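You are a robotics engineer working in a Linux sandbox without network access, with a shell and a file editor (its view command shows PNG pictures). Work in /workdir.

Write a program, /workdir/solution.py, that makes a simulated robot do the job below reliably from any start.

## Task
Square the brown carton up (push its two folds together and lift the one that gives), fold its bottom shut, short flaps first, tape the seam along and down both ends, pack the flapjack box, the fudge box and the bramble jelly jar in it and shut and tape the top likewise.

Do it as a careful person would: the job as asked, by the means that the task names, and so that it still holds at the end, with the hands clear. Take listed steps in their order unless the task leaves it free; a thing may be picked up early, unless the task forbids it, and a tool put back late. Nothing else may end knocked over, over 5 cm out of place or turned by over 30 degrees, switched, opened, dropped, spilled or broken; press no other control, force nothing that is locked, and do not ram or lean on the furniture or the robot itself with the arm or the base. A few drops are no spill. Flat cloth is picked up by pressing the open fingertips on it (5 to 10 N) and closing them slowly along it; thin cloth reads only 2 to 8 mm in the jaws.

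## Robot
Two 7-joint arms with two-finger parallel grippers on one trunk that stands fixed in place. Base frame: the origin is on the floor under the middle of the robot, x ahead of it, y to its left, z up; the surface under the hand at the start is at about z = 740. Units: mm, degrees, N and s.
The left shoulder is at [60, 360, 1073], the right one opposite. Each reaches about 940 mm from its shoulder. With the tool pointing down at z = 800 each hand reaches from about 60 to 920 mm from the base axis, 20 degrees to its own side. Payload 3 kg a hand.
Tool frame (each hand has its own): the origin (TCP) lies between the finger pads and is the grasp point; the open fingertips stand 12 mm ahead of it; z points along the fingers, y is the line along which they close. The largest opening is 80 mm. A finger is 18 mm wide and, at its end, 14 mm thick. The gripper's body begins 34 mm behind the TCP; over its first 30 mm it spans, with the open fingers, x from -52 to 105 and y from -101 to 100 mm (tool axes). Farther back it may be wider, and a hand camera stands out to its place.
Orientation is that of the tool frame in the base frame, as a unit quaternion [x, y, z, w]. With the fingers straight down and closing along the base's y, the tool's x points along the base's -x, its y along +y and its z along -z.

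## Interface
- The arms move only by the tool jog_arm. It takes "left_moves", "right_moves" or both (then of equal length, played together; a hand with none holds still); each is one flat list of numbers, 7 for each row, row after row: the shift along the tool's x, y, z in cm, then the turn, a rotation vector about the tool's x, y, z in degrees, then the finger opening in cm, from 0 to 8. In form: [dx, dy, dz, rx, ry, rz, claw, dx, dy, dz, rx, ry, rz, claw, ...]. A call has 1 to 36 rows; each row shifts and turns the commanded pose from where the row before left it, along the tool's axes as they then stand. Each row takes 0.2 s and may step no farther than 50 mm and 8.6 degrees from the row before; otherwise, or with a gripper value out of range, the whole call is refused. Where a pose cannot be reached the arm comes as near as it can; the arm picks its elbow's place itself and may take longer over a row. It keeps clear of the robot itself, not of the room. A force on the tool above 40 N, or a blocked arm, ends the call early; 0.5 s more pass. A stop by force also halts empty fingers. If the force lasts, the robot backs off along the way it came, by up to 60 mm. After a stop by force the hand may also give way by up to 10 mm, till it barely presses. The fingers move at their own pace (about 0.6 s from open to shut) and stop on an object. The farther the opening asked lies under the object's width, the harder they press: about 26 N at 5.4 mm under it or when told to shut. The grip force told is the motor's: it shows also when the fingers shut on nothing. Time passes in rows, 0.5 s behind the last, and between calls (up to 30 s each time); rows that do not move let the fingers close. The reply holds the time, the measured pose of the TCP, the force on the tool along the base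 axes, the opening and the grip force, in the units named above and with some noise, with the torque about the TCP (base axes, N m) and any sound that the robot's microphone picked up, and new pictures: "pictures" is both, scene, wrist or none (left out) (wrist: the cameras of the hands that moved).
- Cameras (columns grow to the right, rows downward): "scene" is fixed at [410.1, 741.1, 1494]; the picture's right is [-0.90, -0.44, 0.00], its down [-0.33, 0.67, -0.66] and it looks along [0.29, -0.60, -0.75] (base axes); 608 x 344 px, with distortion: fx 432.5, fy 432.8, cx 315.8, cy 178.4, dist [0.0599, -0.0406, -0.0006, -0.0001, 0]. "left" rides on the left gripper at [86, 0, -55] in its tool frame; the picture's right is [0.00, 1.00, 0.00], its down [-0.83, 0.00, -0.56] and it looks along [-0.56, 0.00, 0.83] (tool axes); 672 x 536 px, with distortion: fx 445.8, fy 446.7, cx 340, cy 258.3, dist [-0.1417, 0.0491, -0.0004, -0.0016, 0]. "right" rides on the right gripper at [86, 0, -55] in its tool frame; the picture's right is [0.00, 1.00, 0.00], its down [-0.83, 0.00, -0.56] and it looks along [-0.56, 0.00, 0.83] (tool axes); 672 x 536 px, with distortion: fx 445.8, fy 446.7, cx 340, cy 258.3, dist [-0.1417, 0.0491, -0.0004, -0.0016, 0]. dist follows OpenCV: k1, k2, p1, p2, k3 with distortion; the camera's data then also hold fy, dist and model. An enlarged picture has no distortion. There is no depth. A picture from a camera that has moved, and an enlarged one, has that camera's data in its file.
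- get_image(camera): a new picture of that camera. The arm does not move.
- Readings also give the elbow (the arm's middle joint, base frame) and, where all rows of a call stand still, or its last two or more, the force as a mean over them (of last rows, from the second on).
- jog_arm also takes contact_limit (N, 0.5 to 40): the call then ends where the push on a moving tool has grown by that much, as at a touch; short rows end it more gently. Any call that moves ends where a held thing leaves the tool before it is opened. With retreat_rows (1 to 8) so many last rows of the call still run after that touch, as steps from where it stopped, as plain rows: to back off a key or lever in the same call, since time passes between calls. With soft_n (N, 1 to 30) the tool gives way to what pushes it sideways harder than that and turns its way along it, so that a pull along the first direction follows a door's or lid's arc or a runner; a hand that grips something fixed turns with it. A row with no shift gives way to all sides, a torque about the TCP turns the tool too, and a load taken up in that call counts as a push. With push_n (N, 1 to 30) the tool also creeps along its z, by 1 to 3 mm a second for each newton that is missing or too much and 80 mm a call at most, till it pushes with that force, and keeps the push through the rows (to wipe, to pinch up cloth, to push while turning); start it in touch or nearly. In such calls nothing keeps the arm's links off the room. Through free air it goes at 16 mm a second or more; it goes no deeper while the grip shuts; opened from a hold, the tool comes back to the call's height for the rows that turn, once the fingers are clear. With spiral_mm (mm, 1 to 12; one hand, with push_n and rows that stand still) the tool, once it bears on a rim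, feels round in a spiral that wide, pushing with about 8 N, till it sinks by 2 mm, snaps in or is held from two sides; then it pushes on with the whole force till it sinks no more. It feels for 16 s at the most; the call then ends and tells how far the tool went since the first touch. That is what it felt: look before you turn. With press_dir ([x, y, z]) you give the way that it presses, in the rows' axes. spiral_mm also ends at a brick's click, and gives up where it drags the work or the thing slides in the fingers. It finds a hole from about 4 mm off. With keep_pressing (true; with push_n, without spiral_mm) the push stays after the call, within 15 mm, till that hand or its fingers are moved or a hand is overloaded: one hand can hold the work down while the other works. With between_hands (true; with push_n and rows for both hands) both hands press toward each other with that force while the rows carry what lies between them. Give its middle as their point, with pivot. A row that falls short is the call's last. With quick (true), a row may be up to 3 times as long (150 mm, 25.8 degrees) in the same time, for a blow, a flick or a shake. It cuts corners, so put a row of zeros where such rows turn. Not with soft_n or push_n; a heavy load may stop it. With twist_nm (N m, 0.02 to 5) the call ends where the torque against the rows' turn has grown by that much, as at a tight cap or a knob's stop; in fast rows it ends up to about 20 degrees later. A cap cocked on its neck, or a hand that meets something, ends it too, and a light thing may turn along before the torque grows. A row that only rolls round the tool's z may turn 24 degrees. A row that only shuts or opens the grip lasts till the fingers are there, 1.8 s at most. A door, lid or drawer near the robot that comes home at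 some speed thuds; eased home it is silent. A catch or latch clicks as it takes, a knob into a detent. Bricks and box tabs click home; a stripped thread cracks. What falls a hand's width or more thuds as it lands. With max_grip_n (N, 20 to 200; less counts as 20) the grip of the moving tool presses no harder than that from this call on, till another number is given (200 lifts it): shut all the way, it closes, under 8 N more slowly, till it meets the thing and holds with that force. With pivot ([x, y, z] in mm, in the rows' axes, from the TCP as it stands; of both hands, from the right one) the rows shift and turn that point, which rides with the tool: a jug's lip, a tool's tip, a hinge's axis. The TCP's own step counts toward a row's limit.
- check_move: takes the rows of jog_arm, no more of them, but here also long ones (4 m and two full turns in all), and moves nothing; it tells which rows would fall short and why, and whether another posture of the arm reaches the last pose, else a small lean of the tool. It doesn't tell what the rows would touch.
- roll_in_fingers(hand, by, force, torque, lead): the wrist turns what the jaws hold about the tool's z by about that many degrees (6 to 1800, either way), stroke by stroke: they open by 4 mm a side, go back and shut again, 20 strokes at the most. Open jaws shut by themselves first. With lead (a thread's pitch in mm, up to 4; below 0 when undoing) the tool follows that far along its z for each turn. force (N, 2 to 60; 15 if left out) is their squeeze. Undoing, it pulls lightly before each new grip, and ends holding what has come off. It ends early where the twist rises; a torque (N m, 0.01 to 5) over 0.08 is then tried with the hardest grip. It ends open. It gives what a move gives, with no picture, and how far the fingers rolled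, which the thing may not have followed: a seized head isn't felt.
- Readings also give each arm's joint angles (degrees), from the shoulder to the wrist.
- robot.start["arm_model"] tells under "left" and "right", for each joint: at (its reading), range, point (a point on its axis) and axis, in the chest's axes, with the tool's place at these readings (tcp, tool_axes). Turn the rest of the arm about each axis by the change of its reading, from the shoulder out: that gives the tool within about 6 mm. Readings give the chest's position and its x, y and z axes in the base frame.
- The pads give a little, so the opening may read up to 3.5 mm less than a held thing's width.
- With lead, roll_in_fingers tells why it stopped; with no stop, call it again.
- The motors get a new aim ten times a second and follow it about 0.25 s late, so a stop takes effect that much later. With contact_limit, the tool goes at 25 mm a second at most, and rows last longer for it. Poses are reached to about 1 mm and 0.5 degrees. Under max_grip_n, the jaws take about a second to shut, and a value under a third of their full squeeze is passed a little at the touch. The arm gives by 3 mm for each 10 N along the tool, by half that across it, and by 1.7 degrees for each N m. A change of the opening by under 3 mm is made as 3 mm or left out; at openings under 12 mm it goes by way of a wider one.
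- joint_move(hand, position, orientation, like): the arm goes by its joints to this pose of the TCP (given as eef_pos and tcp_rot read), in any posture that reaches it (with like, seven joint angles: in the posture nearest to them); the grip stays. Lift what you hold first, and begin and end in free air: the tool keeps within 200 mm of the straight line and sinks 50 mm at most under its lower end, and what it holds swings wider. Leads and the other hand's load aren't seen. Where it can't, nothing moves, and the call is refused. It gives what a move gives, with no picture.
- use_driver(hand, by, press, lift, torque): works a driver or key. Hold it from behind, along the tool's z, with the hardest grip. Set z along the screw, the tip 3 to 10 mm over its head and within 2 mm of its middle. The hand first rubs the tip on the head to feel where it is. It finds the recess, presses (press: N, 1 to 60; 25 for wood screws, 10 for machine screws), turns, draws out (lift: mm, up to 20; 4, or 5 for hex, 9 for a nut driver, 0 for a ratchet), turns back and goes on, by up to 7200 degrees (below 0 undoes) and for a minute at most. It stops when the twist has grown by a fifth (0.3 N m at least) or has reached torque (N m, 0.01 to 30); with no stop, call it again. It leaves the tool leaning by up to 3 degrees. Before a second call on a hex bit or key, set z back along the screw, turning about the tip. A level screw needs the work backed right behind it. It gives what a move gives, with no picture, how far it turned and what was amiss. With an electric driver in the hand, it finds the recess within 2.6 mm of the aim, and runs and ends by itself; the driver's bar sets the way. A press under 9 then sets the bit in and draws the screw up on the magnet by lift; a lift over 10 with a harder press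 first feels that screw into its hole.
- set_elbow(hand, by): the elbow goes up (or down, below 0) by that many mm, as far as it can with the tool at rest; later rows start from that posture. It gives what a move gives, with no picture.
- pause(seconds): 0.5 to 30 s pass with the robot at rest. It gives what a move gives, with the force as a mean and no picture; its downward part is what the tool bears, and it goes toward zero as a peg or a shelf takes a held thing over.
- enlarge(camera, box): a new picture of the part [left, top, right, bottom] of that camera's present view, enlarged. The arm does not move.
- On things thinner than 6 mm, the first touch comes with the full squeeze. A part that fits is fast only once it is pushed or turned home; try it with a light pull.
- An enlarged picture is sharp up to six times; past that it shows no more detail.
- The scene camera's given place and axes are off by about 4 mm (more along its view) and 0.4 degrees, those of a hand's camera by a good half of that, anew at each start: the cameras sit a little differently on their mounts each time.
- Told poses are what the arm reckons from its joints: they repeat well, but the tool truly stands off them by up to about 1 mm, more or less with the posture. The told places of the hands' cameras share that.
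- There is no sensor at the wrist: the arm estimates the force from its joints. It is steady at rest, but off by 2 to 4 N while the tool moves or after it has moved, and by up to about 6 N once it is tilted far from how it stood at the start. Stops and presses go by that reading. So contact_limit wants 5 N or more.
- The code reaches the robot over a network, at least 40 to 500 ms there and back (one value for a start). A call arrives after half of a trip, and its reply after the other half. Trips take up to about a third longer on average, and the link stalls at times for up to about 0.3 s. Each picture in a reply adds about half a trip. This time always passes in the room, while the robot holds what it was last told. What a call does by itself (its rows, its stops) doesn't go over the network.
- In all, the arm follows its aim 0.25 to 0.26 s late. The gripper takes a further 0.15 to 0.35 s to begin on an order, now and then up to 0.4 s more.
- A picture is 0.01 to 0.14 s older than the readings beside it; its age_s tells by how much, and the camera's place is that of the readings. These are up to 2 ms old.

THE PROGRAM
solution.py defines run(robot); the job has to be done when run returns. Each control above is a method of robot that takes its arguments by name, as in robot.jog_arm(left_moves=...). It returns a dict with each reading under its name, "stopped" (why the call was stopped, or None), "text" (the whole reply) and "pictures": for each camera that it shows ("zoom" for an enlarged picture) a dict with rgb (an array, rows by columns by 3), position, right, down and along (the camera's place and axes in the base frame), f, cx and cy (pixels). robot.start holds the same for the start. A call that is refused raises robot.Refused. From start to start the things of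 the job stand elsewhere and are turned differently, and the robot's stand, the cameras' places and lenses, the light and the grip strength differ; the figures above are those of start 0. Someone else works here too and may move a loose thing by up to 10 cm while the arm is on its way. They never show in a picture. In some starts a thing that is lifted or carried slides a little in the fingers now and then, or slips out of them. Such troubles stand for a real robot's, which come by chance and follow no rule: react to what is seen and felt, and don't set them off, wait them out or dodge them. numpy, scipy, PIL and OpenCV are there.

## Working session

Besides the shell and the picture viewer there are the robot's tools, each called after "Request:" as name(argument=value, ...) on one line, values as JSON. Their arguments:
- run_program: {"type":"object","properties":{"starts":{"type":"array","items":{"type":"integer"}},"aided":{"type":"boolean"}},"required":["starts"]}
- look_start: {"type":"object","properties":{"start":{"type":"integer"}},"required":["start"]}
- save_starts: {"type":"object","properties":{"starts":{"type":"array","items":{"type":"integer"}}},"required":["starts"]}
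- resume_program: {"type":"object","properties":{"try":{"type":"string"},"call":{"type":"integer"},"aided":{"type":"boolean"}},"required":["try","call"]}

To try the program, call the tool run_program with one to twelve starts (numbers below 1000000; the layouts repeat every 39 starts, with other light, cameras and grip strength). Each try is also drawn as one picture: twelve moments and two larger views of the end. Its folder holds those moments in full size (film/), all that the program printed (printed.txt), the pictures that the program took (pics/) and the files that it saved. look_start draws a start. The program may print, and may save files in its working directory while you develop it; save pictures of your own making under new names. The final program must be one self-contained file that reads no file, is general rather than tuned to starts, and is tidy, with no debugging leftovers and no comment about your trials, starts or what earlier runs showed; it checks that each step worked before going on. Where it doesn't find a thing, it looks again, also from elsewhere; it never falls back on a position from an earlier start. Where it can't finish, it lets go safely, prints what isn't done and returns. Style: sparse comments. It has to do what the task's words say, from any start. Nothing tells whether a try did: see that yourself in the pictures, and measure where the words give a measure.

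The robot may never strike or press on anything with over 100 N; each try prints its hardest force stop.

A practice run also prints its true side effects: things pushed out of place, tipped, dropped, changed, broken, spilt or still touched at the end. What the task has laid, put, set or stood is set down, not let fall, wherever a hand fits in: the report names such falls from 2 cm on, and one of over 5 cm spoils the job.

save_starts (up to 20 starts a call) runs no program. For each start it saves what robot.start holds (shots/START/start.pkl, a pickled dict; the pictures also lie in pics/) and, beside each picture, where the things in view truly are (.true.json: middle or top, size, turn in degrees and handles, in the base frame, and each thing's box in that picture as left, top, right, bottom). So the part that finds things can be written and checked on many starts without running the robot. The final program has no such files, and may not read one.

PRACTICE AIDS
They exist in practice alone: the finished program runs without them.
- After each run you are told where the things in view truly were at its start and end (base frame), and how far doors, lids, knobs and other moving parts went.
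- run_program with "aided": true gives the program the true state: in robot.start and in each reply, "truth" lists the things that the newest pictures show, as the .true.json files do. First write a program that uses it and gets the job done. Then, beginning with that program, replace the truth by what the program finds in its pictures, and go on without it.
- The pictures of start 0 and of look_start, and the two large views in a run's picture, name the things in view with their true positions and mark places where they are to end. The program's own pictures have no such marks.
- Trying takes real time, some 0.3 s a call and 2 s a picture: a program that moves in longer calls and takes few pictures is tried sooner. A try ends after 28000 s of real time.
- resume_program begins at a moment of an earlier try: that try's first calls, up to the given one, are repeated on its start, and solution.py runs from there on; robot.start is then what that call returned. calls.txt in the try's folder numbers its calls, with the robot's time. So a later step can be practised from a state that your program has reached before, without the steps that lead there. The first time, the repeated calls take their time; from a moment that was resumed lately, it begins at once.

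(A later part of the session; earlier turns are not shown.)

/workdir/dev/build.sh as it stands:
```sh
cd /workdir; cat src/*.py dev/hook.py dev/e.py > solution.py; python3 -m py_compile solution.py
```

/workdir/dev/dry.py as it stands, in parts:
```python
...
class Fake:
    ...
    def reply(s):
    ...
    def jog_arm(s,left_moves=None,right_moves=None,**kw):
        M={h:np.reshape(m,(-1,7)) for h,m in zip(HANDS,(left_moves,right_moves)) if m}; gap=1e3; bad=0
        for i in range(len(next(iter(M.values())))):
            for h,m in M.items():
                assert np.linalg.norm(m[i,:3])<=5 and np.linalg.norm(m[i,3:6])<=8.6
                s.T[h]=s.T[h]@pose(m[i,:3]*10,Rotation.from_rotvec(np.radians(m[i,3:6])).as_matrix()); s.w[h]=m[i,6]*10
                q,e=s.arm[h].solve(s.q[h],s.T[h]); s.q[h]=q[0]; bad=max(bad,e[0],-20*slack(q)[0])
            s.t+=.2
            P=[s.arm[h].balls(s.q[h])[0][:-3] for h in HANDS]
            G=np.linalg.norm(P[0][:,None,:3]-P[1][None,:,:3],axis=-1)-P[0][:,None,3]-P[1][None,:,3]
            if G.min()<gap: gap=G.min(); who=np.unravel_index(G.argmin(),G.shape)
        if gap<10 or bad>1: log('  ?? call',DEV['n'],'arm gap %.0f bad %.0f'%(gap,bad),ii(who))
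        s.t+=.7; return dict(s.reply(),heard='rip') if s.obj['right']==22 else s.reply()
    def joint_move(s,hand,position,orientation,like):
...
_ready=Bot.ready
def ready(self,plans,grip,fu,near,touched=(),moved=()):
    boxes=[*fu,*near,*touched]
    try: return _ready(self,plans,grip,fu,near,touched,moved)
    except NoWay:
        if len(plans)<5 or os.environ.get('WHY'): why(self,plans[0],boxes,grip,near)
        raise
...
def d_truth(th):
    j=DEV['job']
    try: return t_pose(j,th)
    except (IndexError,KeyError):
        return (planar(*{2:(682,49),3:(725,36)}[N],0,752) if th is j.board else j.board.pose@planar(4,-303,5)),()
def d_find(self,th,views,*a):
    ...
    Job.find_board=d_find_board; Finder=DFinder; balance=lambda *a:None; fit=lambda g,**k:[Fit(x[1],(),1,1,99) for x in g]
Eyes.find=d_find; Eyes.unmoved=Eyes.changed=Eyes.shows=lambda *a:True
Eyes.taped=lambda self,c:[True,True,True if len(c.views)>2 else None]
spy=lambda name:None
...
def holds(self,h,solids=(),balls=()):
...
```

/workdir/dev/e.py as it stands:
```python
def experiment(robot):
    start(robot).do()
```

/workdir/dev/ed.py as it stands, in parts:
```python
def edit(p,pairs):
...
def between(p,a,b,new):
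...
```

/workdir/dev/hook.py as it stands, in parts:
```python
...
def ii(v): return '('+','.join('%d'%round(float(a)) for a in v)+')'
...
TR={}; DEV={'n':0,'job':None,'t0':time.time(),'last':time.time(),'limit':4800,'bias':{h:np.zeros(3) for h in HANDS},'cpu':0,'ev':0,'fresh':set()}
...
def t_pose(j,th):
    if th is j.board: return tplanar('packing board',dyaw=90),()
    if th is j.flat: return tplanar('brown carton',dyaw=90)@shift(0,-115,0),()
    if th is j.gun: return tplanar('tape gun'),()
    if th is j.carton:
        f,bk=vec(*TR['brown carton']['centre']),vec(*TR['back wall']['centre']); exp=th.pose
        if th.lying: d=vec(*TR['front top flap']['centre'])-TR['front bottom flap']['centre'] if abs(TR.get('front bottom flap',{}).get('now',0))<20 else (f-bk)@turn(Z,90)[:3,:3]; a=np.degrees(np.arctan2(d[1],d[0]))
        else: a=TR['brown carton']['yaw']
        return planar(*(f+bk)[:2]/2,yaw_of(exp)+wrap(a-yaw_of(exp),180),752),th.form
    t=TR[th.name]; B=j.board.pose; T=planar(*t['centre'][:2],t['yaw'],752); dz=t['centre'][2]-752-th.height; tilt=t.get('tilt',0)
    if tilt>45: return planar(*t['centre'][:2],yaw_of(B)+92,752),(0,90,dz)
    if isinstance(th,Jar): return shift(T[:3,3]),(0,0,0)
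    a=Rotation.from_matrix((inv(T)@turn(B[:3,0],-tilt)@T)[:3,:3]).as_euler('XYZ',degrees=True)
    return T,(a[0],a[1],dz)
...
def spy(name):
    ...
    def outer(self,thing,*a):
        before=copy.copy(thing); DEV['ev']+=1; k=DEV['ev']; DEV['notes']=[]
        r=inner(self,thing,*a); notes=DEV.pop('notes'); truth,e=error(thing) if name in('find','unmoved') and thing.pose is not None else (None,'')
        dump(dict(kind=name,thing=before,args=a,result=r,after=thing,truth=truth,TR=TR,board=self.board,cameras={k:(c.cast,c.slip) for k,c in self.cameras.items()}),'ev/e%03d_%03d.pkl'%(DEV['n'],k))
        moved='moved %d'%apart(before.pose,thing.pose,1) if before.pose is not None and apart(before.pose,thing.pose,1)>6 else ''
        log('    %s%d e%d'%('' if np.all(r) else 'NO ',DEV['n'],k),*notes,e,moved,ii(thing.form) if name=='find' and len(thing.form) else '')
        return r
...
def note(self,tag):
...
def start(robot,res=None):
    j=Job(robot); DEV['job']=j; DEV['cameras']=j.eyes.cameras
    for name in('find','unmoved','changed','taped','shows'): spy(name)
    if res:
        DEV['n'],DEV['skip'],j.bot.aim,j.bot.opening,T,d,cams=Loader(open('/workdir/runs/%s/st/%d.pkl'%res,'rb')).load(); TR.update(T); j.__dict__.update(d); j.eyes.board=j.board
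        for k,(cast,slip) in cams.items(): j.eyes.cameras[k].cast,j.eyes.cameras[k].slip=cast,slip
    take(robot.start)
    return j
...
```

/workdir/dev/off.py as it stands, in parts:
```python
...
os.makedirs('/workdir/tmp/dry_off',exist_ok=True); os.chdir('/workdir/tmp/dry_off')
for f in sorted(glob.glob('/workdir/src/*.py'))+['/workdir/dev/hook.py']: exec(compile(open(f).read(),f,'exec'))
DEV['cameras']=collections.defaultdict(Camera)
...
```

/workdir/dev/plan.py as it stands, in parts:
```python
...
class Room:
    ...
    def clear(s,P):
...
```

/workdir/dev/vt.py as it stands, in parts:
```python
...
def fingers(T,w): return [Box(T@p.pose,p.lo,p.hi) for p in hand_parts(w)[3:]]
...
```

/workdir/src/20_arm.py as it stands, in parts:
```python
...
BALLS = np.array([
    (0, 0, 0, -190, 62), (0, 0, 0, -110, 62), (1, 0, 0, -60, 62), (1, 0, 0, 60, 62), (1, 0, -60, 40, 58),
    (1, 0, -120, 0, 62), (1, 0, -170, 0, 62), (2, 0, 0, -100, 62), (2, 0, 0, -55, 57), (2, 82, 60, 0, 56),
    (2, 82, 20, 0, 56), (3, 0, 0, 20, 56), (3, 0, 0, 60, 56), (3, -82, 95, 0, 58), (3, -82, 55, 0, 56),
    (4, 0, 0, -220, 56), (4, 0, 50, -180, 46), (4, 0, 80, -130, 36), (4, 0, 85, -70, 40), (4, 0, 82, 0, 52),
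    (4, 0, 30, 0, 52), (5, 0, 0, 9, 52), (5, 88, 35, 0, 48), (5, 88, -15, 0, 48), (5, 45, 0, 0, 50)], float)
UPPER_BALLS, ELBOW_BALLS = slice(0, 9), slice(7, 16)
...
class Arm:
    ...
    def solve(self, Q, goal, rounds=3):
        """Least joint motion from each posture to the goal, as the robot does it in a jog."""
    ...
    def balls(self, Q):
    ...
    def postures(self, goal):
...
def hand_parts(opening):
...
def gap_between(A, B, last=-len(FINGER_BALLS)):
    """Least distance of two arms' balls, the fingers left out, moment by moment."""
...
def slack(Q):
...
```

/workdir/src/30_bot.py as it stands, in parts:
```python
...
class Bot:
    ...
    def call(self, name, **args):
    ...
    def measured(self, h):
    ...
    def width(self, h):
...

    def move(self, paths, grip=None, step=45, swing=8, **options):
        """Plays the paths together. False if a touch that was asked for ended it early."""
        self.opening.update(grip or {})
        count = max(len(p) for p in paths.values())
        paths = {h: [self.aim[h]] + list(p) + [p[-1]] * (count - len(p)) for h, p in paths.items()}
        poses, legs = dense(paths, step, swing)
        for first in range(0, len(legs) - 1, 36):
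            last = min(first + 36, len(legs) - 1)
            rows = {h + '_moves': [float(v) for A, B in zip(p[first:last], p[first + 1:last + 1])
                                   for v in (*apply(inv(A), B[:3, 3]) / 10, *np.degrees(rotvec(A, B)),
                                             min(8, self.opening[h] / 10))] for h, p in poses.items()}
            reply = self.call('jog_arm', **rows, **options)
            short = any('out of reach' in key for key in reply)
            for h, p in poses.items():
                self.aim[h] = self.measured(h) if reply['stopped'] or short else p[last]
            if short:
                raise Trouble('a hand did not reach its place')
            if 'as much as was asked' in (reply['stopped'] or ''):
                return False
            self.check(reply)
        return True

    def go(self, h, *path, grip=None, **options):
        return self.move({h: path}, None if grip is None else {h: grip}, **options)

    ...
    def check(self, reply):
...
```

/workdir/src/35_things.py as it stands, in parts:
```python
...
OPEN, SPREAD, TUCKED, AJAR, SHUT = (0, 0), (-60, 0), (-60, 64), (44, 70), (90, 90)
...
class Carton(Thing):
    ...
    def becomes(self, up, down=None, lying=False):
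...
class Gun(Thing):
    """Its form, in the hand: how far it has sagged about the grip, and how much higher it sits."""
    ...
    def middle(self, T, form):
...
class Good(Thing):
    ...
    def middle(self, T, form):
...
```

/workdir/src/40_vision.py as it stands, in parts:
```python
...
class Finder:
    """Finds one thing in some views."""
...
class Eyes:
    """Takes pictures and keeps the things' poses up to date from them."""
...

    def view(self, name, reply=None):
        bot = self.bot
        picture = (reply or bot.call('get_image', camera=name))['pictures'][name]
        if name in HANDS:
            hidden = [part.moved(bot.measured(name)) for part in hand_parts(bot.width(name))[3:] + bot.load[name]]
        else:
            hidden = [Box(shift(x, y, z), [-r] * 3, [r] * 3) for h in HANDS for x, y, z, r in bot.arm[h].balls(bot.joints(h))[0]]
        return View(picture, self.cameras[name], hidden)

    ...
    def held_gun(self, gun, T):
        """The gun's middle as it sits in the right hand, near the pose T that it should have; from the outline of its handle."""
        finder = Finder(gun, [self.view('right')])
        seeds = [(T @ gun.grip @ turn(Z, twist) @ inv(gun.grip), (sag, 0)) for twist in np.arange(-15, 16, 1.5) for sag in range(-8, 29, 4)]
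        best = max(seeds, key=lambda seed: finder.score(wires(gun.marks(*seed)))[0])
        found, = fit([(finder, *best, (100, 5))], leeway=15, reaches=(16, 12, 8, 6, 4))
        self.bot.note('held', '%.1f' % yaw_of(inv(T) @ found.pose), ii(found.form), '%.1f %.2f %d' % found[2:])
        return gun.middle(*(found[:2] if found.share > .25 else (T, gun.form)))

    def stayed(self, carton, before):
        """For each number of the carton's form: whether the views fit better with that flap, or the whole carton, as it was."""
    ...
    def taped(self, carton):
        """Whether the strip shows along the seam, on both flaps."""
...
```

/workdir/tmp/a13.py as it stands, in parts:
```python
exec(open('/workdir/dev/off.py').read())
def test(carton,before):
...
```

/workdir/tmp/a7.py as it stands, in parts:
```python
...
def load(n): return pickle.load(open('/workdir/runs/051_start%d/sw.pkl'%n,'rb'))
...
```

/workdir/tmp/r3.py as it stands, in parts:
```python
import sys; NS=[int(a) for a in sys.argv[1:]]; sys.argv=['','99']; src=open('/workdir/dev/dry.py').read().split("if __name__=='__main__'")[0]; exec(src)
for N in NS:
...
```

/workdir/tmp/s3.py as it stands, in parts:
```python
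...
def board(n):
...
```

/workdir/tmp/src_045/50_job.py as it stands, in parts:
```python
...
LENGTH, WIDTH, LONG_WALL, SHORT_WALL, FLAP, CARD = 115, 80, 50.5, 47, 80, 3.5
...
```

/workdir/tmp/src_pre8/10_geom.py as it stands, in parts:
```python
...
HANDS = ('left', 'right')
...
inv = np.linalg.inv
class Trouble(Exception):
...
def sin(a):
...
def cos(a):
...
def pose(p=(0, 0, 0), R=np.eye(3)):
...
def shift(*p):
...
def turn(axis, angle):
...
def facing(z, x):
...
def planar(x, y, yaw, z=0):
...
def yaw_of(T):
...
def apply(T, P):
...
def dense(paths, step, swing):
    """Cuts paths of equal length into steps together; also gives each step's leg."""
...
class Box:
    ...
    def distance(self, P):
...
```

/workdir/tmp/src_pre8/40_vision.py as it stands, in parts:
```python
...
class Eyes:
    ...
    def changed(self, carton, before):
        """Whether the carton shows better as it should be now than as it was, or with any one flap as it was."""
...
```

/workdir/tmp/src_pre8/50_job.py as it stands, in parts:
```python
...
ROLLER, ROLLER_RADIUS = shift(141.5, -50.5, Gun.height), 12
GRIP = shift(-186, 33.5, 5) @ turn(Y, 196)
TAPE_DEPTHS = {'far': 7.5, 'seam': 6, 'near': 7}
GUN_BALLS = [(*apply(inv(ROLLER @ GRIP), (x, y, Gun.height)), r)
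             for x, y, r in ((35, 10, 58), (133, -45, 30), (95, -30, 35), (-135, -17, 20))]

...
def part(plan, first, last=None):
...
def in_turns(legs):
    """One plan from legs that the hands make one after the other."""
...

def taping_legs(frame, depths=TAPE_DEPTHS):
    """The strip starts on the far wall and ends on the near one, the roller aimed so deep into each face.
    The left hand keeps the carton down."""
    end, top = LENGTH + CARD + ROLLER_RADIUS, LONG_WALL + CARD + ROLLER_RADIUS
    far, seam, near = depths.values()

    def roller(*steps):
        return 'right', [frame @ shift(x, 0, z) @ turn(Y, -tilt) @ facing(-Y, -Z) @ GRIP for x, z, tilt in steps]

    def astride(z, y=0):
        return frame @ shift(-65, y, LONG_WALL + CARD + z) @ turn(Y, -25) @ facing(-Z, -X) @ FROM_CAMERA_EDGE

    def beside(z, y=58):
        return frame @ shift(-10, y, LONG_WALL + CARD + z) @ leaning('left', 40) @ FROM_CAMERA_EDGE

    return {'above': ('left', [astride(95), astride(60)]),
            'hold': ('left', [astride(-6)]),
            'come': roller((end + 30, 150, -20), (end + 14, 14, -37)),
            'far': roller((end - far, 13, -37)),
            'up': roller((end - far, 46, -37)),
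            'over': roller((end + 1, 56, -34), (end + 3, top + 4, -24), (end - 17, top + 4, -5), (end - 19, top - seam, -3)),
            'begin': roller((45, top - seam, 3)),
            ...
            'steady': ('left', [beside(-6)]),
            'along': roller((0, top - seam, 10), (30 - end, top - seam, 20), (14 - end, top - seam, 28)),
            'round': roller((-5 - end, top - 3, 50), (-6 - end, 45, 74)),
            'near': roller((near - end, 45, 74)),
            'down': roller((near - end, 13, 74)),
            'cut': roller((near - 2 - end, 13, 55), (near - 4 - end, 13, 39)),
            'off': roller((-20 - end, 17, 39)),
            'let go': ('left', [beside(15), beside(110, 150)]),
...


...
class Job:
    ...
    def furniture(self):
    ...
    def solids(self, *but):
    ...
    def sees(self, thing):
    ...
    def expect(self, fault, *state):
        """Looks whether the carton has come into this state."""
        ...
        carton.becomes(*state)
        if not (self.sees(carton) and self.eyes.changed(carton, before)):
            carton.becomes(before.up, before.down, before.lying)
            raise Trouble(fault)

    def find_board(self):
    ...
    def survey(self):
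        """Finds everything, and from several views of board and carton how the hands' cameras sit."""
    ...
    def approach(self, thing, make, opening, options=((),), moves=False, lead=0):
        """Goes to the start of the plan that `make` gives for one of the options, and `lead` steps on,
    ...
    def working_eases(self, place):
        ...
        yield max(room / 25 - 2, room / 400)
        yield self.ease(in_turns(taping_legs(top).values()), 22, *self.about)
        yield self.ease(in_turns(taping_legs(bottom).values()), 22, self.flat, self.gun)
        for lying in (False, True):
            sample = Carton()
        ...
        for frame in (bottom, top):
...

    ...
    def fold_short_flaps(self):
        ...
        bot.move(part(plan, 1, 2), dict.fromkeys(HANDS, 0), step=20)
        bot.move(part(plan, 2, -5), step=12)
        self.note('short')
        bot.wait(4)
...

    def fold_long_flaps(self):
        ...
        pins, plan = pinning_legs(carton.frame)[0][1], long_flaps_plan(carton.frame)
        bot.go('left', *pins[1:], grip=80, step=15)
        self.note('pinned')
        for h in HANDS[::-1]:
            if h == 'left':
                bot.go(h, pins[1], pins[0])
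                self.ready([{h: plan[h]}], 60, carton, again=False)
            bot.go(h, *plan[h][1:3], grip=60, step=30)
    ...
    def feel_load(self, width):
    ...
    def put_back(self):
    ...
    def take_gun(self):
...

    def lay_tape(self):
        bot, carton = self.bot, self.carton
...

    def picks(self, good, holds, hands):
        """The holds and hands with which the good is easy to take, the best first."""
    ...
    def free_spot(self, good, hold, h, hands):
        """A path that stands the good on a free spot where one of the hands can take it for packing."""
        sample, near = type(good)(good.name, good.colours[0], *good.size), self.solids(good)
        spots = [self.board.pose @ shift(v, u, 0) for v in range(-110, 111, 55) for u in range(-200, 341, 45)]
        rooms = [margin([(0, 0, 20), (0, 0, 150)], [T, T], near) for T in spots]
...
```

```bash
cd /workdir; cat > tmp/ed9.py <<'EOF'
import sys; sys.path.insert(0,'/workdir/dev')
from ed import *
J='/workdir/src/50_job.py'
edit(J,[
("GRIP = shift(-186, 33.5, 5) @ turn(Y, 196)\nTAPE_DEPTHS = {'far': 7.5, 'seam': 6, 'near': 7}",
 "GRIP = shift(-177, 33.5, 3) @ turn(Y, 193)\nTAPE_DEPTHS = {'far': 7.5, 'seam': 6, 'near': 7, 'blade': 7}"),
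("(95, -30, 35), (-135, -17, 20))]","(95, -30, 35), (-100, -17, 20), (-135, -17, 20))]"),
("def taping_legs(frame, depths=TAPE_DEPTHS):","def taping_legs(frame, depths=TAPE_DEPTHS, grip=GRIP):"),
("    far, seam, near = depths.values()\n","    far, seam, near, blade = depths.values()\n"),
("@ facing(-Y, -Z) @ GRIP for x, z, tilt in steps]","@ facing(-Y, -Z) @ grip for x, z, tilt in steps]"),
("roller((end + 30, 150, -20), (end + 14, 14, -37))","roller((end + 30, 150, -20), (end + 16, 14, -37))"),
("(end + 3, top + 4, -24), (end - 17, top + 4, -5)","(end + 4, top + 8, -24), (end - 17, top + 8, -5)"),
("roller((-5 - end, top - 3, 50), (-6 - end, 45, 74))","roller((-7 - end, top - 3, 50), (-8 - end, 45, 74))"),
("(near - 4 - end, 13, 39))","(near - 4 - end, 13, 53 - 2 * blade))"),
("roller((-20 - end, 17, 39))","roller((-20 - end, 17, 53 - 2 * blade))"),
("""        if not (self.sees(carton) and self.eyes.changed(carton, before)):
            carton.becomes(before.up, before.down, before.lying)
            raise Trouble(fault)
""","""        stayed = self.eyes.stayed(carton, before) if self.sees(carton) else np.ones(5, bool)
        if stayed.any():
            form = np.where(stayed, before.form, carton.form)
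            carton.becomes(before.up, before.down, before.lying)
            carton.form = form
            raise Trouble(fault)
"""),
("""        bot.move(part(plan, 2, -5), step=12)
        self.note('short')""","""        bot.move(part(plan, 2, -5), step=12, leeway=15)
        self.note('short')"""),
("""        bot.go('left', *pins[1:], grip=80, step=15)
        self.note('pinned')
        for h in HANDS[::-1]:
            if h == 'left':
                bot.go(h, pins[1], pins[0])
""","""        if max(carton.form[1::2]) > 20:
            pins = pins[:1] * 3
        bot.go('left', *pins[1:], grip=80, step=15)
        self.note('pinned')
        for h in HANDS[::-1]:
            if h == 'left':
                carton.form = (*carton.form[:3], AJAR[0], carton.form[4])
                bot.go(h, pins[1], pins[0])
"""),
("        sample, near = type(good)(good.name, good.colours[0], *good.size), self.solids(good)\n",
 "        sample, spread = type(good)(good.name, good.colours[0], *good.size), copy.copy(self.carton)\n        spread.becomes(SPREAD)\n        near = self.solids(good) + spread.solids()\n"),
])
between(J,"    def lay_tape(self):","    def picks(self",'''    def gun_grip(self):
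        """The hand from the roller, as the gun now sits in the fingers."""
        hand = self.bot.measured('right')
        roller = self.eyes.held_gun(self.gun, hand @ inv(ROLLER @ GRIP)) @ shift(0, 0, -Gun.height) @ ROLLER
        slid = np.linalg.norm((roller - hand @ inv(GRIP))[:3, 3])
        self.bot.note('slid %.1f' % slid)
        if slid > 35:
            raise Trouble('the tape gun has slid in the fingers')
        return GRIP if slid < 8 else inv(roller) @ hand

    def lay_tape(self):
        """True if the tape was heard to unwind on every face and to be cut. Where it is not heard, the gun presses harder."""
        bot, carton = self.bot, self.carton
        self.approach(carton, lambda: in_turns(taping_legs(carton.frame).values()), {'left': 80})
        self.feel_load(22)
        paces = {'above': 45, 'come': 30, 'far': 5, 'aside': 30, 'along': 10, 'near': 4, 'off': 20, 'let go': 40, 'leave': 30}
        faces = {'far': 'far', 'up': 'far', 'begin': 'seam', 'along': 'seam', 'near': 'near', 'down': 'near', 'cut': 'blade'}
        depths, whole = dict(TAPE_DEPTHS), True
        legs = partial(taping_legs, carton.frame, depths, self.gun_grip())
        for name in legs():
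            h, path = legs()[name]
            bot.go(h, *path, grip={'above': 80, 'aside': 70}.get(name), step=paces.get(name, 8), swing=5 if h == 'right' else 8)
            while name in faces and ('snap' if name == 'cut' else 'rip') not in bot.now.get('heard', ''):
                if depths[faces[name]] >= 13:
                    whole = False
                    break
                depths[faces[name]] += 2
                self.note('deeper')
                bot.go(h, legs()[name][1][-1])
            self.feel_load(22)
            self.note(name)
        return whole

    def tape(self):
        self.take_gun()
        whole = self.lay_tape()
        self.put_back()
        self.expect('the tape does not hold the flaps', SHUT)
        self.note('taped')
        if not (whole and self.eyes.taped(self.carton)):
            raise Trouble('the tape does not lie along the seam and down both ends')

''')
edit('/workdir/src/30_bot.py',[
("def move(self, paths, grip=None, step=45, swing=8, **options):\n        \"\"\"Plays the paths together. False if a touch that was asked for ended it early.\"\"\"",
 "def move(self, paths, grip=None, step=45, swing=8, leeway=0):\n        \"\"\"Plays the paths together; the hands may fall short of them by `leeway`.\"\"\""),
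("self.call('jog_arm', **rows, **options)","self.call('jog_arm', **rows)"),
("""            if short:
                raise Trouble('a hand did not reach its place')
            if 'as much as was asked' in (reply['stopped'] or ''):
                return False
            self.check(reply)
        return True
""","""            self.check(reply)
            if short and any(np.linalg.norm((self.aim[h] - p[last])[:3, 3]) > leeway for h, p in poses.items()):
                raise Trouble('a hand did not reach its place')
"""),
("        return self.move({h: path},","        self.move({h: path},"),
])
edit('/workdir/src/40_vision.py',[
("    def view(self, name, reply=None):\n        bot = self.bot","    def view(self, name, reply=None, hide_load=True):\n        bot = self.bot"),
("hand_parts(bot.width(name))[3:] + bot.load[name]]","hand_parts(bot.width(name))[3:] + bot.load[name] * hide_load]"),
("finder = Finder(gun, [self.view('right')])","finder = Finder(gun, [self.view('right', hide_load=False)])"),
])
edit('/workdir/dev/hook.py',[
("('find','unmoved','changed','taped','shows')","('find','unmoved','stayed','taped','shows')"),
("'' if np.all(r) else 'NO '","'' if (not np.any(r) if name=='stayed' else np.all(r)) else 'NO '"),
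("ii(thing.form) if name=='find' and len(thing.form) else '')","ii(thing.form) if name=='find' and len(thing.form) else ii(r) if name=='stayed' else '')"),
])
edit('/workdir/dev/dry.py',[
("dict(s.reply(),heard='rip')","dict(s.reply(),heard='rip, snap')"),
("Eyes.unmoved=Eyes.changed=Eyes.shows=lambda *a:True\nEyes.taped=lambda self,c:[True,True,True if len(c.views)>2 else None]",
 "Eyes.unmoved=Eyes.taped=Eyes.shows=lambda *a:True\nEyes.stayed=lambda *a:np.zeros(5,bool); Eyes.held_gun=lambda self,gun,T:gun.middle(T,gun.form)"),
("def ready(self,plans,grip,fu,near,touched=(),moved=()):","def ready(self,plans,grip,fu,near,touched=(),moved=(),tries=3):"),
("_ready(self,plans,grip,fu,near,touched,moved)","_ready(self,plans,grip,fu,near,touched,moved,tries)"),
])
EOF
cat dev/ed.py; grep -n "contact_limit\|bot.move(.*push\|options" src/50_job.py | head; python3 tmp/ed9.py && sh dev/build.sh && time bash dev/drys.sh 0 21
```

```text
def edit(p,pairs):
    p='/workdir/'+p; s=open(p).read()
    for a,b in pairs:
        assert s.count(a)==1,(p,a,s.count(a)); s=s.replace(a,b)
    open(p,'w').write(s)
def between(p,a,b,new):
    p='/workdir/'+p; s=open(p).read(); assert s.count(a)==1,(a,s.count(a)); i=s.index(a); j=s.index(b,i+1) if b else len(s); open(p,'w').write(s[:i]+new+s[j:])
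318:    def approach(self, thing, make, opening, options=((),), moves=False, lead=0):
319:        """Goes to the start of the plan that `make` gives for one of the options, and `lead` steps on,
323:            plans = [make(*option) for option in options]
328:                return make(*options[k])
336:        options = self.pairings(path, styles, opening, self.carton)[1]
337:        return self.approach(self.carton, lambda *pair: {h: path(h, *s) for h, s in zip(HANDS, pair)}, opening, options, True)Traceback (most recent call last):
  File "/workdir/tmp/ed9.py", line 4, in <module>
    edit(J,[
    ~~~~^^^^
    ("GRIP = shift(-186, 33.5, 5) @ turn(Y, 196)\nTAPE_DEPTHS = {'far': 7.5, 'seam': 6, 'near': 7}",
    ^^^^^^^^^^^^^^^^^^^^^^^^^^^^^^^^^^^^^^^^^^^^^^^^^^^^^^^^^^^^^^^^^^^^^^^^^^^^^^^^^^^^^^^^^^^^^^^^
    ...<38 lines>...
     "        sample, spread = type(good)(good.name, good.colours[0], *good.size), copy.copy(self.carton)\n        spread.becomes(SPREAD)\n        near = self.solids(good) + spread.solids()\n"),
     ^^^^^^^^^^^^^^^^^^^^^^^^^^^^^^^^^^^^^^^^^^^^^^^^^^^^^^^^^^^^^^^^^^^^^^^^^^^^^^^^^^^^^^^^^^^^^^^^^^^^^^^^^^^^^^^^^^^^^^^^^^^^^^^^^^^^^^^^^^^^^^^^^^^^^^^^^^^^^^^^^^^^^^^^^^^^^^^^^^^^^^^^^^^^^
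    ])
    ^^
  File "/workdir/dev/ed.py", line 2, in edit
    p='/workdir/'+p; s=open(p).read()
                       ~~~~^^^
FileNotFoundError: [Errno 2] No such file or directory: '/workdir//workdir/src/50_job.py'
```

```bash
cd /workdir; sed -i "s#'/workdir/src/#'src/#g; s#'/workdir/dev/hook#'dev/hook#; s#'/workdir/dev/dry#'dev/dry#" tmp/ed9.py; python3 tmp/ed9.py && sh dev/build.sh && time bash dev/drys.sh 0 21
```

```text
0: File "<string>", line 1269, in working_eases File "<string>", line 1117, in solids File "<string>", line 519, in solids File "<string>", line 593, in parts File "<string>", line 590, in middle IndexError: tuple index out of range (12,1s) |
21: File "<string>", line 1269, in working_eases File "<string>", line 1117, in solids File "<string>", line 519, in solids File "<string>", line 593, in parts File "<string>", line 590, in middle IndexError: tuple index out of range (12,1s) |
real	0m1.699s
user	0m2.612s
sys	0m0.215s
```

```bash
cd /workdir; sed -i "s/if th is j.gun: return tplanar('tape gun'),()/if th is j.gun: return tplanar('tape gun'),(0,0)/" dev/hook.py; sed -i "s/j.board.pose@planar(4,-303,5)),()/j.board.pose@planar(4,-303,5)),th.form/" dev/dry.py; sh dev/build.sh && time bash dev/drys.sh 0 21 14 22 23 31 38 28
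```

```text
0: slid 0.0 slid 0.0 (284,22s) | station (-35,10,0) -18 1 0.65 squaring 1 -15 (-35,10,0) ('left',) 0 1.00 1.00
21: Stopped: the arms have no way to their next move. Not done: tape the bottom, turn the carton over, pack the flapjack box, pack the fudge box, pack the bramble jelly jar, fold the top shut, tape the top. pressed lift[ 0.0 ] slid short[ 0.16 ] pinned[ 0.14 ] long[ gap5/0 ] 119 222s TROUBLE the arms have no way to their next move down[ 0.0 0.0 ] 138 250s TROUBLE the arms have no way to their next move down[ 0.0 0.0 
14: Stopped: the arms have no way to their next move. Not done: tape the bottom, turn the carton over, pack the flapjack box, pack the fudge box, pack the bramble jelly jar, fold the top shut, tape the top. pressed lift[ 0.26 ] slid 119 221s TROUBLE the arms have no way to their next move down[ 0.0 0.0 ] 138 248s TROUBLE the arms have no way to their next move down[ 0.0 0.0 ] 157 275s TROUBLE the arms have no way to 
22: Stopped: the arms have no way to their next move. Not done: tape the bottom, turn the carton over, pack the flapjack box, pack the fudge box, pack the bramble jelly jar, fold the top shut, tape the top. pressed slid rest[ gap90/2 ] 119 223s TROUBLE the arms have no way to their next move down[ 0.0 0.0 ] 138 250s TROUBLE the arms have no way to their next move down[ 0.0 0.0 ] 157 277s TROUBLE the arms have no way 
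23: Stopped: the arms have no way to their next move. Not done: tape the bottom, turn the carton over, pack the flapjack box, pack the fudge box, pack the bramble jelly jar, fold the top shut, tape the top. pressed slid pinned[ 0.09 ] long[ gap3/0 ] 116 215s TROUBLE the arms have no way to their next move down[ 0.0 0.0 ] 135 242s TROUBLE the arms have no way to their next move down[ 0.0 0.0 ] 154 267s TROUBLE the arm
31: Stopped: the arms have no way to their next move. Not done: tape the bottom, turn the carton over, pack the flapjack box, pack the fudge box, pack the bramble jelly jar, fold the top shut, tape the top. pressed slid pinned[ 0.17 ] long[ gap6/0 ] 117 215s TROUBLE the arms have no way to their next move down[ 0.0 0.0 ] 136 241s TROUBLE the arms have no way to their next move down[ 0.0 0.0 ] 155 267s TROUBLE the arm
38: Stopped: the arms have no way to their next move. Not done: tape the bottom, turn the carton over, pack the flapjack box, pack the fudge box, pack the bramble jelly jar, fold the top shut, tape the top. pressed lift[ 0.0 0.06 ] slid pinned[ 0.07 ] 119 225s TROUBLE the arms have no way to their next move down[ 0.0 0.0 ] 138 252s TROUBLE the arms have no way to their next move down[ 0.0 0.0 ] 157 279s TROUBLE the a
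28: pressed slid 0.0 hold[ 0.21 ] squeezed[ 0.12 ] slid 0.0 (293,27s) | station (-60,10,0) -12 14 0.21 squaring -1 -33 (-60,10,0) ('left',) 0 1.00 1.00
real	2m57.736s
user	5m28.248s
sys	0m1.654s
```

```bash
cd /workdir; cat > tmp/ed10.py <<'EOF'
import sys; sys.path.insert(0,'/workdir/dev')
from ed import *
edit('src/50_job.py',[
("""        yield self.ease(in_turns(taping_legs(top).values()), 22, *self.about)
        yield self.ease(in_turns(taping_legs(bottom).values()), 22, self.flat, self.gun)
""","""        for frame, gone in ((top, self.about), (bottom, (self.flat, self.gun))):
            self.bot.holds('right', balls=GUN_BALLS)
            ease = self.ease(in_turns(taping_legs(frame).values()), 22, *gone)
            self.bot.holds('right')
            yield ease
"""),
])
EOF
python3 tmp/ed10.py; sh dev/build.sh
cat > tmp/b1.py <<'EOF'
import sys; sys.argv=['x',sys.argv[1]]; N=int(sys.argv[1]); __name__='lib'
exec(open('/workdir/dev/dry.py').read())
j=start(Fake(N)); j.survey(); B=j.board.pose
print('board',B[:2,3],yaw_of(B))
j.bot.holds('right',balls=GUN_BALLS)
for v in (-104,-82,-60):
  for u in (10,40,80,120):
    row=[]
    for yaw in range(24,85,12):
        place=B@planar(v,u,yaw)
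        e=[j.ease(in_turns(taping_legs(place@shift(0,0,LONG_WALL+z)).values()),22,*j.about) for z in (CARD,FLAP)]
        row.append('%.2f/%.2f'%tuple(e))
    print(v,u,*row,flush=True)
EOF
export OMP_NUM_THREADS=1; timeout 300 python3 tmp/b1.py 21 & timeout 300 python3 tmp/b1.py 22 > tmp/o2.txt; wait; cat tmp/o2.txt
```

```text
board [ 547. -419.] -45.0
-104 10 0.00/0.00 0.00/0.00 0.00/0.00 0.00/0.00 0.00/0.00 0.00/0.00
-104 40 0.00/0.00 0.00/0.00 0.00/0.00 0.00/0.00 0.00/0.00 0.00/0.00
-104 80 0.00/0.00 0.09/0.00 0.00/0.00 0.00/0.00 0.00/0.00 0.00/0.00
-104 120 0.00/0.00 0.36/0.00 0.37/0.21 0.00/0.00 0.00/0.00 0.00/0.00
-82 10 0.00/0.00 0.00/0.00 0.00/0.00 0.00/0.00 0.00/0.00 0.00/0.00
-82 40 0.00/0.00 0.00/0.00 0.00/0.00 0.00/0.00 0.00/0.00 0.00/0.00
-82 80 0.00/0.00 0.00/0.00 0.00/0.00 0.00/0.00 0.00/0.00 0.00/0.00
-82 120 0.00/0.00 0.00/0.34 0.00/0.27 0.00/0.00 0.00/0.00 0.00/0.00
-60 10 0.00/0.00 0.00/0.00 0.00/0.00 0.00/0.00 0.00/0.00 0.00/0.00
-60 40 0.00/0.00 0.00/0.00 0.00/0.00 0.00/0.00 0.00/0.00 0.00/0.00
-60 80 0.00/0.00 0.00/0.41 0.00/0.00 0.00/0.00 0.00/0.00 0.00/0.00
-60 120 0.00/0.00 0.00/0.48 0.00/0.00 0.00/0.00 0.00/0.00 0.00/0.00
board [ 526. -431.] -45.0
-104 10 0.00/0.00 0.00/0.00 0.00/0.00 0.00/0.00 0.00/0.00 0.00/0.00
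-104 40 0.00/0.00 0.00/0.00 0.00/0.00 0.00/0.00 0.00/0.00 0.00/0.00
-104 80 0.00/0.00 0.00/0.00 0.00/0.00 0.00/0.00 0.00/0.00 0.00/0.00
-104 120 0.00/0.00 0.08/0.00 0.30/0.00 0.00/0.00 0.00/0.00 0.00/0.00
-82 10 0.00/0.00 0.00/0.00 0.00/0.00 0.00/0.00 0.00/0.00 0.00/0.00
-82 40 0.00/0.00 0.00/0.00 0.00/0.00 0.00/0.00 0.00/0.00 0.00/0.00
-82 80 0.00/0.00 0.00/0.00 0.00/0.00 0.00/0.00 0.00/0.00 0.00/0.00
-82 120 0.00/0.00 0.00/0.00 0.00/0.00 0.00/0.00 0.00/0.00 0.00/0.00
-60 10 0.00/0.00 0.00/0.00 0.00/0.00 0.00/0.00 0.00/0.00 0.00/0.00
-60 40 0.00/0.00 0.00/0.00 0.00/0.00 0.00/0.00 0.00/0.00 0.00/0.00
-60 80 0.00/0.00 0.00/0.00 0.00/0.00 0.00/0.00 0.00/0.00 0.00/0.00
-60 120 0.00/0.00 0.00/0.36 0.00/0.03 0.00/0.00 0.00/0.00 0.00/0.00
```

```bash
cd /workdir; ls runs | grep 050; for n in 53 60 61 70 77; do [ -f runs/050_start$n/log.txt ] && { echo "-- $n"; grep station runs/050_start$n/log.txt | tail -1; sh dev/sm.sh 050_start$n 170 6; }; done
cat > tmp/b2.py <<'EOF'
import sys; sys.argv=['x',sys.argv[1]]; N=int(sys.argv[1]); __name__='lib'
exec(open('/workdir/dev/dry.py').read())
for N in (14,21,22,23,31,38):
    TR.clear(); j=start(Fake(N)); j.survey(); B=j.board.pose
    print(N,ii(B[:2,3]),[(t.name[:4],ii(apply(inv(B),t.pose[:3,3])[:2]),round(yaw_of(inv(B)@t.pose))) for t in j.about])
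EOF
python3 tmp/b2.py 0
```

```text
050_start39
050_start46
050_start48
050_start55
050_start57
050_start60
050_start67
050_start70
050_start77
-- 60
    station (-104,40,0) 42 6 0.40
7 tape: refused it found no way there; nothing moved
7 tape: 125 307s deeper
7 tape: 126 308s deeper
7 tape: 127 308s deeper
7 tape: 131 319s deeper
7 tape: 132 320s deeper
Stopped: the arms have no way to their next move. Not done: tape the bottom, turn the carton over, pack the flapjack box, pack the fudge box, pack the
-- 70
    station (-104,80,0) 42 2 0.45
7 tape: ! 131 jog_arm {the right upper arm leant on something, up to 24 N: }
7 tape: 131 372s deeper
7 tape: ! 132 jog_arm {the right upper arm leant on something, up to 10 N: }
7 tape: 132 373s deeper
7 tape: ! 133 jog_arm {the right upper arm leant on something, up to 7 N: }
7 tape: 133 374s deeper
Stopped: the tape does not lie along the seam and down both ends. Not done: tape the bottom, turn the carton over, pack the flapjack box, pack the fud
-- 77
    station (-104,40,0) 42 7 0.22
2 square_up: 40 e10 confirm flat carton 16.5 0.4 0.86 230 16.7 236 err(0.7,2.6,5.8) 
2 square_up: 52 e11 find carton [0.3 0.78 541] err(0.5,-0.0,-0.3) moved 37 (2,0,0,1,0)
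5 fold_short_flaps: ! 92 swerve left (39,16,4,93,12,64,-62) (41,22,28,100,-7,39,-190) (16,34,60,98,-34,45,-174) other (-122,-26,108,104,45,82,53)
6 fold_long_flaps: ! 108 swerve right (-20,-18,4,139,-8,57,-99) (-20,-8,7,147,-11,40,-92) (30,-24,-43,138,-27,62,-83) other (-86,-86,87,66,88,94,-66)
6 fold_long_flaps: ! 108 jog_arm stopped in row 1 (right hand): the arm was blocked (forearm on something outside); the commanded pose is now t {the right forearm leant o
6 fold_long_flaps: 108 266s TROUBLE a move was stopped in row 1 (right hand): the arm was blocked (forearm on something outside)
Stopped: the carton is not to be seen. Not done: fold the bottom shut, tape the bottom, turn the carton over, pack the flapjack box, pack the fudge bo
14 (518,-435) [('flat', '(0,-15)', 0), ('tape', '(2,-303)', 5), ('flap', '(20,358)', 96), ('fudg', '(-146,301)', 108), ('bram', '(143,327)', 45)]
21 (547,-419) [('flat', '(1,-15)', 0), ('tape', '(2,-303)', 5), ('flap', '(-48,417)', 179), ('fudg', '(-120,294)', -26), ('bram', '(86,247)', 45)]
22 (526,-431) [('flat', '(1,-15)', 0), ('tape', '(4,-303)', 5), ('flap', '(-6,330)', -23), ('fudg', '(-137,300)', -160), ('bram', '(136,269)', 45)]
23 (536,-429) [('flat', '(0,-15)', 0), ('tape', '(3,-303)', 5), ('flap', '(-5,320)', -95), ('fudg', '(-148,307)', -35), ('bram', '(71,327)', 45)]
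31 (535,-428) [('flat', '(1,-15)', 0), ('tape', '(3,-303)', 5), ('flap', '(17,383)', 110), ('fudg', '(-84,342)', 70), ('bram', '(136,334)', 45)]
38 (540,-410) [('flat', '(1,-15)', 0), ('tape', '(4,-303)', 5), ('flap', '(51,373)', -28), ('fudg', '(-112,267)', -164), ('bram', '(110,243)', 45)]
```

```bash
cd /workdir; cat > tmp/b1.py <<'EOF'
import sys; US=[int(a) for a in sys.argv[2:]]; sys.argv=['x',sys.argv[1]]; N=int(sys.argv[1]); __name__='lib'
exec(open('/workdir/dev/dry.py').read())
j=start(Fake(N)); j.survey(); B=j.board.pose
j.bot.holds('right',balls=GUN_BALLS)
for u in US:
  for v in (-104,-70,-35,0):
    row=[]
    for yaw in range(12,73,10):
        place=B@planar(v,u,yaw); e=[]
        for h in HANDS:
            e.append(min(j.ease({h:in_turns(taping_legs(place@shift(0,0,LONG_WALL+z)).values())[h]},22,*j.about) for z in (CARD,FLAP)))
        row.append('%2d/%2d'%tuple(min(99,100*a) for a in e))
    print('%4d %4d  '%(v,u),'  '.join(row),flush=True)
EOF
export OMP_NUM_THREADS=1; time (timeout 400 python3 tmp/b1.py 31 60 90 120 & timeout 400 python3 tmp/b1.py 31 150 180 210 > tmp/o2.txt; wait; cat tmp/o2.txt)
```

```text
-104   60   99/ 0  99/ 0  99/ 0  99/ 0  99/ 0  99/41   0/99
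 -70   60   99/ 0  99/ 0  99/ 0  99/ 0  99/ 0   0/ 0   0/ 0
 -35   60    0/ 0  99/ 0  99/ 0  31/ 0   0/ 0   0/ 0   0/ 0
   0   60    0/ 0   0/ 0   0/ 0   0/ 0   0/ 0   0/ 0   0/ 0
-104   90   99/ 0  99/ 0  99/ 0  99/ 0  99/ 0  99/56   0/36
 -70   90   99/ 0  99/ 0  99/ 0  99/ 0  99/ 0   0/ 0   0/ 0
 -35   90    0/ 0  99/ 0  99/ 0  99/ 0   0/ 0   0/ 0   0/ 0
   0   90    0/ 0   0/ 0   0/ 0   0/ 0   0/ 0   0/ 0   0/ 0
-104  120   99/ 0  99/ 0  99/ 0  99/27  99/35  99/ 0  99/ 0
 -70  120   99/ 0  99/ 0  99/ 0  99/ 0  99/ 0  93/ 0   0/ 0
 -35  120    0/ 0  99/ 0  99/ 0  99/ 0   0/ 0   0/ 0   0/ 0
   0  120    0/ 0   0/ 0  99/ 0   0/ 0   0/ 0   0/ 0   0/ 0
-104  150   99/ 0  99/ 0  99/ 0  99/42  99/50  99/ 0  99/ 0
 -70  150   99/ 0  99/ 0  99/ 0  99/ 0  99/ 0  99/ 0   0/ 0
 -35  150    0/ 0  99/ 0  99/ 0  99/ 0  89/ 0   0/ 0   0/ 0
   0  150    0/ 0   0/ 0  99/ 0   0/ 0   0/ 0   0/ 0   0/ 0
-104  180   99/ 0  99/ 0  99/ 0  99/42  99/ 0  99/ 0  99/ 0
 -70  180   88/ 0  99/ 0  99/ 0  99/ 0  99/ 0  99/ 0   0/ 0
 -35  180    0/ 0  99/ 0  99/ 0  99/ 0  99/ 0   0/ 0   0/ 0
   0  180    0/ 0   0/ 0  99/ 0   0/ 0   0/ 0   0/ 0   0/ 0
-104  210   99/44  99/ 2  99/20  99/ 0  99/ 0  99/ 0  99/ 0
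 -70  210    0/ 0  99/ 0  99/ 0  99/ 0  99/ 0  99/ 0   0/ 0
 -35  210    0/ 0  99/ 0  99/ 0  99/ 0  99/ 0   0/ 0   0/ 0
   0  210    0/ 0   0/ 0  99/ 0  69/ 0   0/ 0   0/ 0   0/ 0
real	0m26.601s
user	0m49.950s
sys	0m0.663s
```

```bash
cd /workdir; cat > tmp/b3.py <<'EOF'
import sys; sys.argv=['x',sys.argv[1]]; N=int(sys.argv[1]); __name__='lib'
exec(open('/workdir/dev/dry.py').read())
j=start(Fake(N)); j.survey(); B=j.board.pose
j.bot.holds('right',balls=GUN_BALLS); arm=j.bot.arm['right']
boxes=j.furniture()+j.solids(*j.about)
def show(v,u,yaw,z):
    path=[T for h,p in taping_legs(B@planar(v,u,yaw,LONG_WALL+z)).values() if h=='right' for T in p]
    Q=arm.postures(path[0]); rows=[]
    for q in Q:
        t=[q]; ms=[0]; poses,legs=dense({0:path},60,12)
        for T,leg in zip(poses[0],legs):
            q,m=arm.solve(q,T); q=q[0]; t[leg:]=[q]; ms[leg:]=[m[0]]
        t=np.array(t); P=arm.balls(t); c=P[:,:len(BALLS),:3].copy()
        D=np.array([b.distance(c)-P[:,:len(BALLS),3] for b in boxes]); room=D.min((0,2)); own=gap_between(P[:,UPPER_BALLS],P[:,len(BALLS):],None)
        rows.append((min(room.min()/30,own.min()/30,slack(t).min(),1-max(ms)),t,room,own,np.unravel_index(D.argmin(),D.shape)))
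    if not rows: print(v,u,yaw,z,'no posture'); return
    sc,t,room,own,who=max(rows,key=lambda r:r[0]); k=slack(t).argmin()
    print((v,u,yaw,z),'%.2f'%sc,'room %d'%room.min(),ii(who),'own %d at %d'%(own.min(),own.argmin()),'slack %.1f at %d'%(slack(t).min(),k),ii(t[k]),'start',ii(t[0]))
for s in [(-104,40,42),(-104,80,42),(-70,120,42),(-70,120,32),(-35,120,32),(-104,120,22),(-104,120,32),(-70,150,32),(-104,60,62),(-104,60,52),(-90,60,60)]:
    for z in (CARD,FLAP): show(*s,z)
EOF
export OMP_NUM_THREADS=1; python3 tmp/b3.py 31
```

```text
(-104, 40, 42, 3.5) -0.57 room 12 (8,1,22) own -17 at 13 slack -0.2 at 1 (-168,-65,138,82,127,123,89) start (-161,-48,130,92,124,127,82)
(-104, 40, 42, 80) -0.77 room 23 (0,8,12) own -23 at 13 slack 0.3 at 13 (-84,-20,39,171,38,120,-70) start (-54,41,51,90,72,85,84)
(-104, 80, 42, 3.5) 0.16 room 12 (8,1,22) own 4 at 13 slack 0.9 at 13 (43,22,-71,167,53,114,-83) start (18,50,-47,87,126,122,84)
(-104, 80, 42, 80) -0.38 room -10 (0,14,12) own -11 at 13 slack -0.0 at 13 (-8,-20,-35,174,41,104,-51) start (-3,35,-15,84,105,107,85)
(-70, 120, 42, 3.5) -0.51 room -15 (8,1,22) own 56 at 13 slack 1.2 at 1 (-7,72,-10,52,107,100,96) start (-6,51,-11,68,106,104,85)
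(-70, 120, 42, 80) 0.75 room 22 (0,19,12) own 25 at 13 slack 0.9 at 13 (-19,-10,-13,166,52,107,-55) start (-12,45,-1,67,100,99,90)
(-70, 120, 32, 3.5) -0.31 room -9 (8,1,22) own 66 at 13 slack 0.7 at 13 (67,41,-78,168,83,134,-78) start (16,53,-48,82,134,114,87)
(-70, 120, 32, 80) 0.04 room 34 (8,1,22) own 25 at 13 slack 0.0 at 13 (90,49,-107,174,83,144,-63) start (20,50,-54,81,136,114,94)
(-35, 120, 32, 3.5) -1.26 room -37 (8,1,22) own 81 at 13 slack 1.1 at 13 (-11,7,-13,165,67,98,-68) start (-13,50,-6,69,105,98,83)
(-35, 120, 32, 80) 0.20 room 6 (8,1,22) own 33 at 13 slack 0.7 at 13 (88,31,-111,168,75,128,-62) start (136,-54,-132,68,69,75,90)
(-104, 120, 22, 3.5) -0.72 room -11 (0,19,12) own 80 at 13 slack -0.7 at 12 (7,-19,-14,180,97,92,-33) start (-3,32,-17,98,113,96,72)
(-104, 120, 22, 80) -1.74 room -37 (0,11,12) own 79 at 13 slack -1.7 at 13 (15,-36,-17,188,98,79,-49) start (7,28,-29,98,116,96,80)
(-104, 120, 32, 3.5) 0.05 room 18 (8,1,22) own 53 at 12 slack 0.1 at 13 (79,52,-79,174,92,145,-77) start (24,51,-53,91,134,116,85)
(-104, 120, 32, 80) -0.81 room 52 (0,19,3) own 21 at 13 slack -0.8 at 13 (101,56,-110,180,91,148,-57) start (27,46,-57,90,134,114,91)
(-70, 150, 32, 3.5) -0.31 room -9 (8,1,22) own 95 at 13 slack 0.7 at 13 (26,7,-40,168,78,100,-69) start (4,49,-27,75,120,103,83)
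(-70, 150, 32, 80) 0.13 room 33 (0,9,12) own 48 at 13 slack 0.1 at 13 (99,40,-111,173,89,133,-56) start (137,-51,-130,73,71,71,87)
(-104, 60, 62, 3.5) 0.42 room 26 (8,1,22) own 12 at 13 slack 1.2 at 1 (9,72,-32,60,117,123,95) start (13,53,-35,73,115,129,86)
(-104, 60, 62, 80) 0.94 room 35 (0,9,2) own 28 at 15 slack 1.1 at 1 (-16,59,14,65,79,104,96) start (-20,44,18,71,83,108,90)
(-104, 60, 52, 3.5) -1.00 room 15 (8,1,22) own -30 at 13 slack 1.3 at 1 (10,69,-36,69,122,122,93) start (15,51,-42,81,120,127,84)
(-104, 60, 52, 80) -0.13 room 1 (0,19,12) own -3 at 15 slack 1.3 at 1 (-6,54,-9,73,98,109,93) start (-6,38,-9,79,99,112,87)
(-90, 60, 60, 3.5) 0.40 room 11 (8,1,22) own 14 at 13 slack 1.2 at 1 (3,72,-24,55,111,119,96) start (6,52,-27,70,110,125,86)
(-90, 60, 60, 80) 1.00 room 35 (0,14,2) own 31 at 15 slack 1.1 at 1 (-12,60,5,62,86,107,97) start (-15,44,8,68,89,111,91)
```

```bash
cd /workdir; cat > tmp/b4.py <<'EOF'
import json,glob,numpy as np
names=set()
for n in range(39):
    T={t['name']:t for f in glob.glob(f'shots/{n}/pics/*.true.json') for t in json.load(open(f))['things']}
    names|=set(T)
    b=T.get('packing board'); L=[t for k,t in T.items() if 'leaf' in k or 'sheet' in k]
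    if b and L:
        a=np.radians(b['yaw']+90); d=np.array(L[0]['centre'][:2])-b['centre'][:2]
        print(n,round(d@[np.cos(a),np.sin(a)]),round(d@[-np.sin(a),np.cos(a)]),L[0]['centre'][2],L[0]['size'],round(L[0]['yaw']-b['yaw']),L[0].get('tilt'),end=' | ')
print(names)
EOF
python3 tmp/b4.py
```

```text
{'brown carton back top flap', 'flapjack box', 'brown carton left top flap', 'brown carton', 'brown carton front top flap', 'orange', 'packing board', 'apple', 'brown carton front bottom flap', 'mandarin', 'lemon', 'bramble jelly jar', 'brown carton back wall', 'brown carton left wall', 'brown carton right bottom flap', 'fruit bowl', 'blue tape gun', 'fudge box', 'brown carton inside', 'brown carton back bottom flap', 'brown carton left bottom flap'}
```

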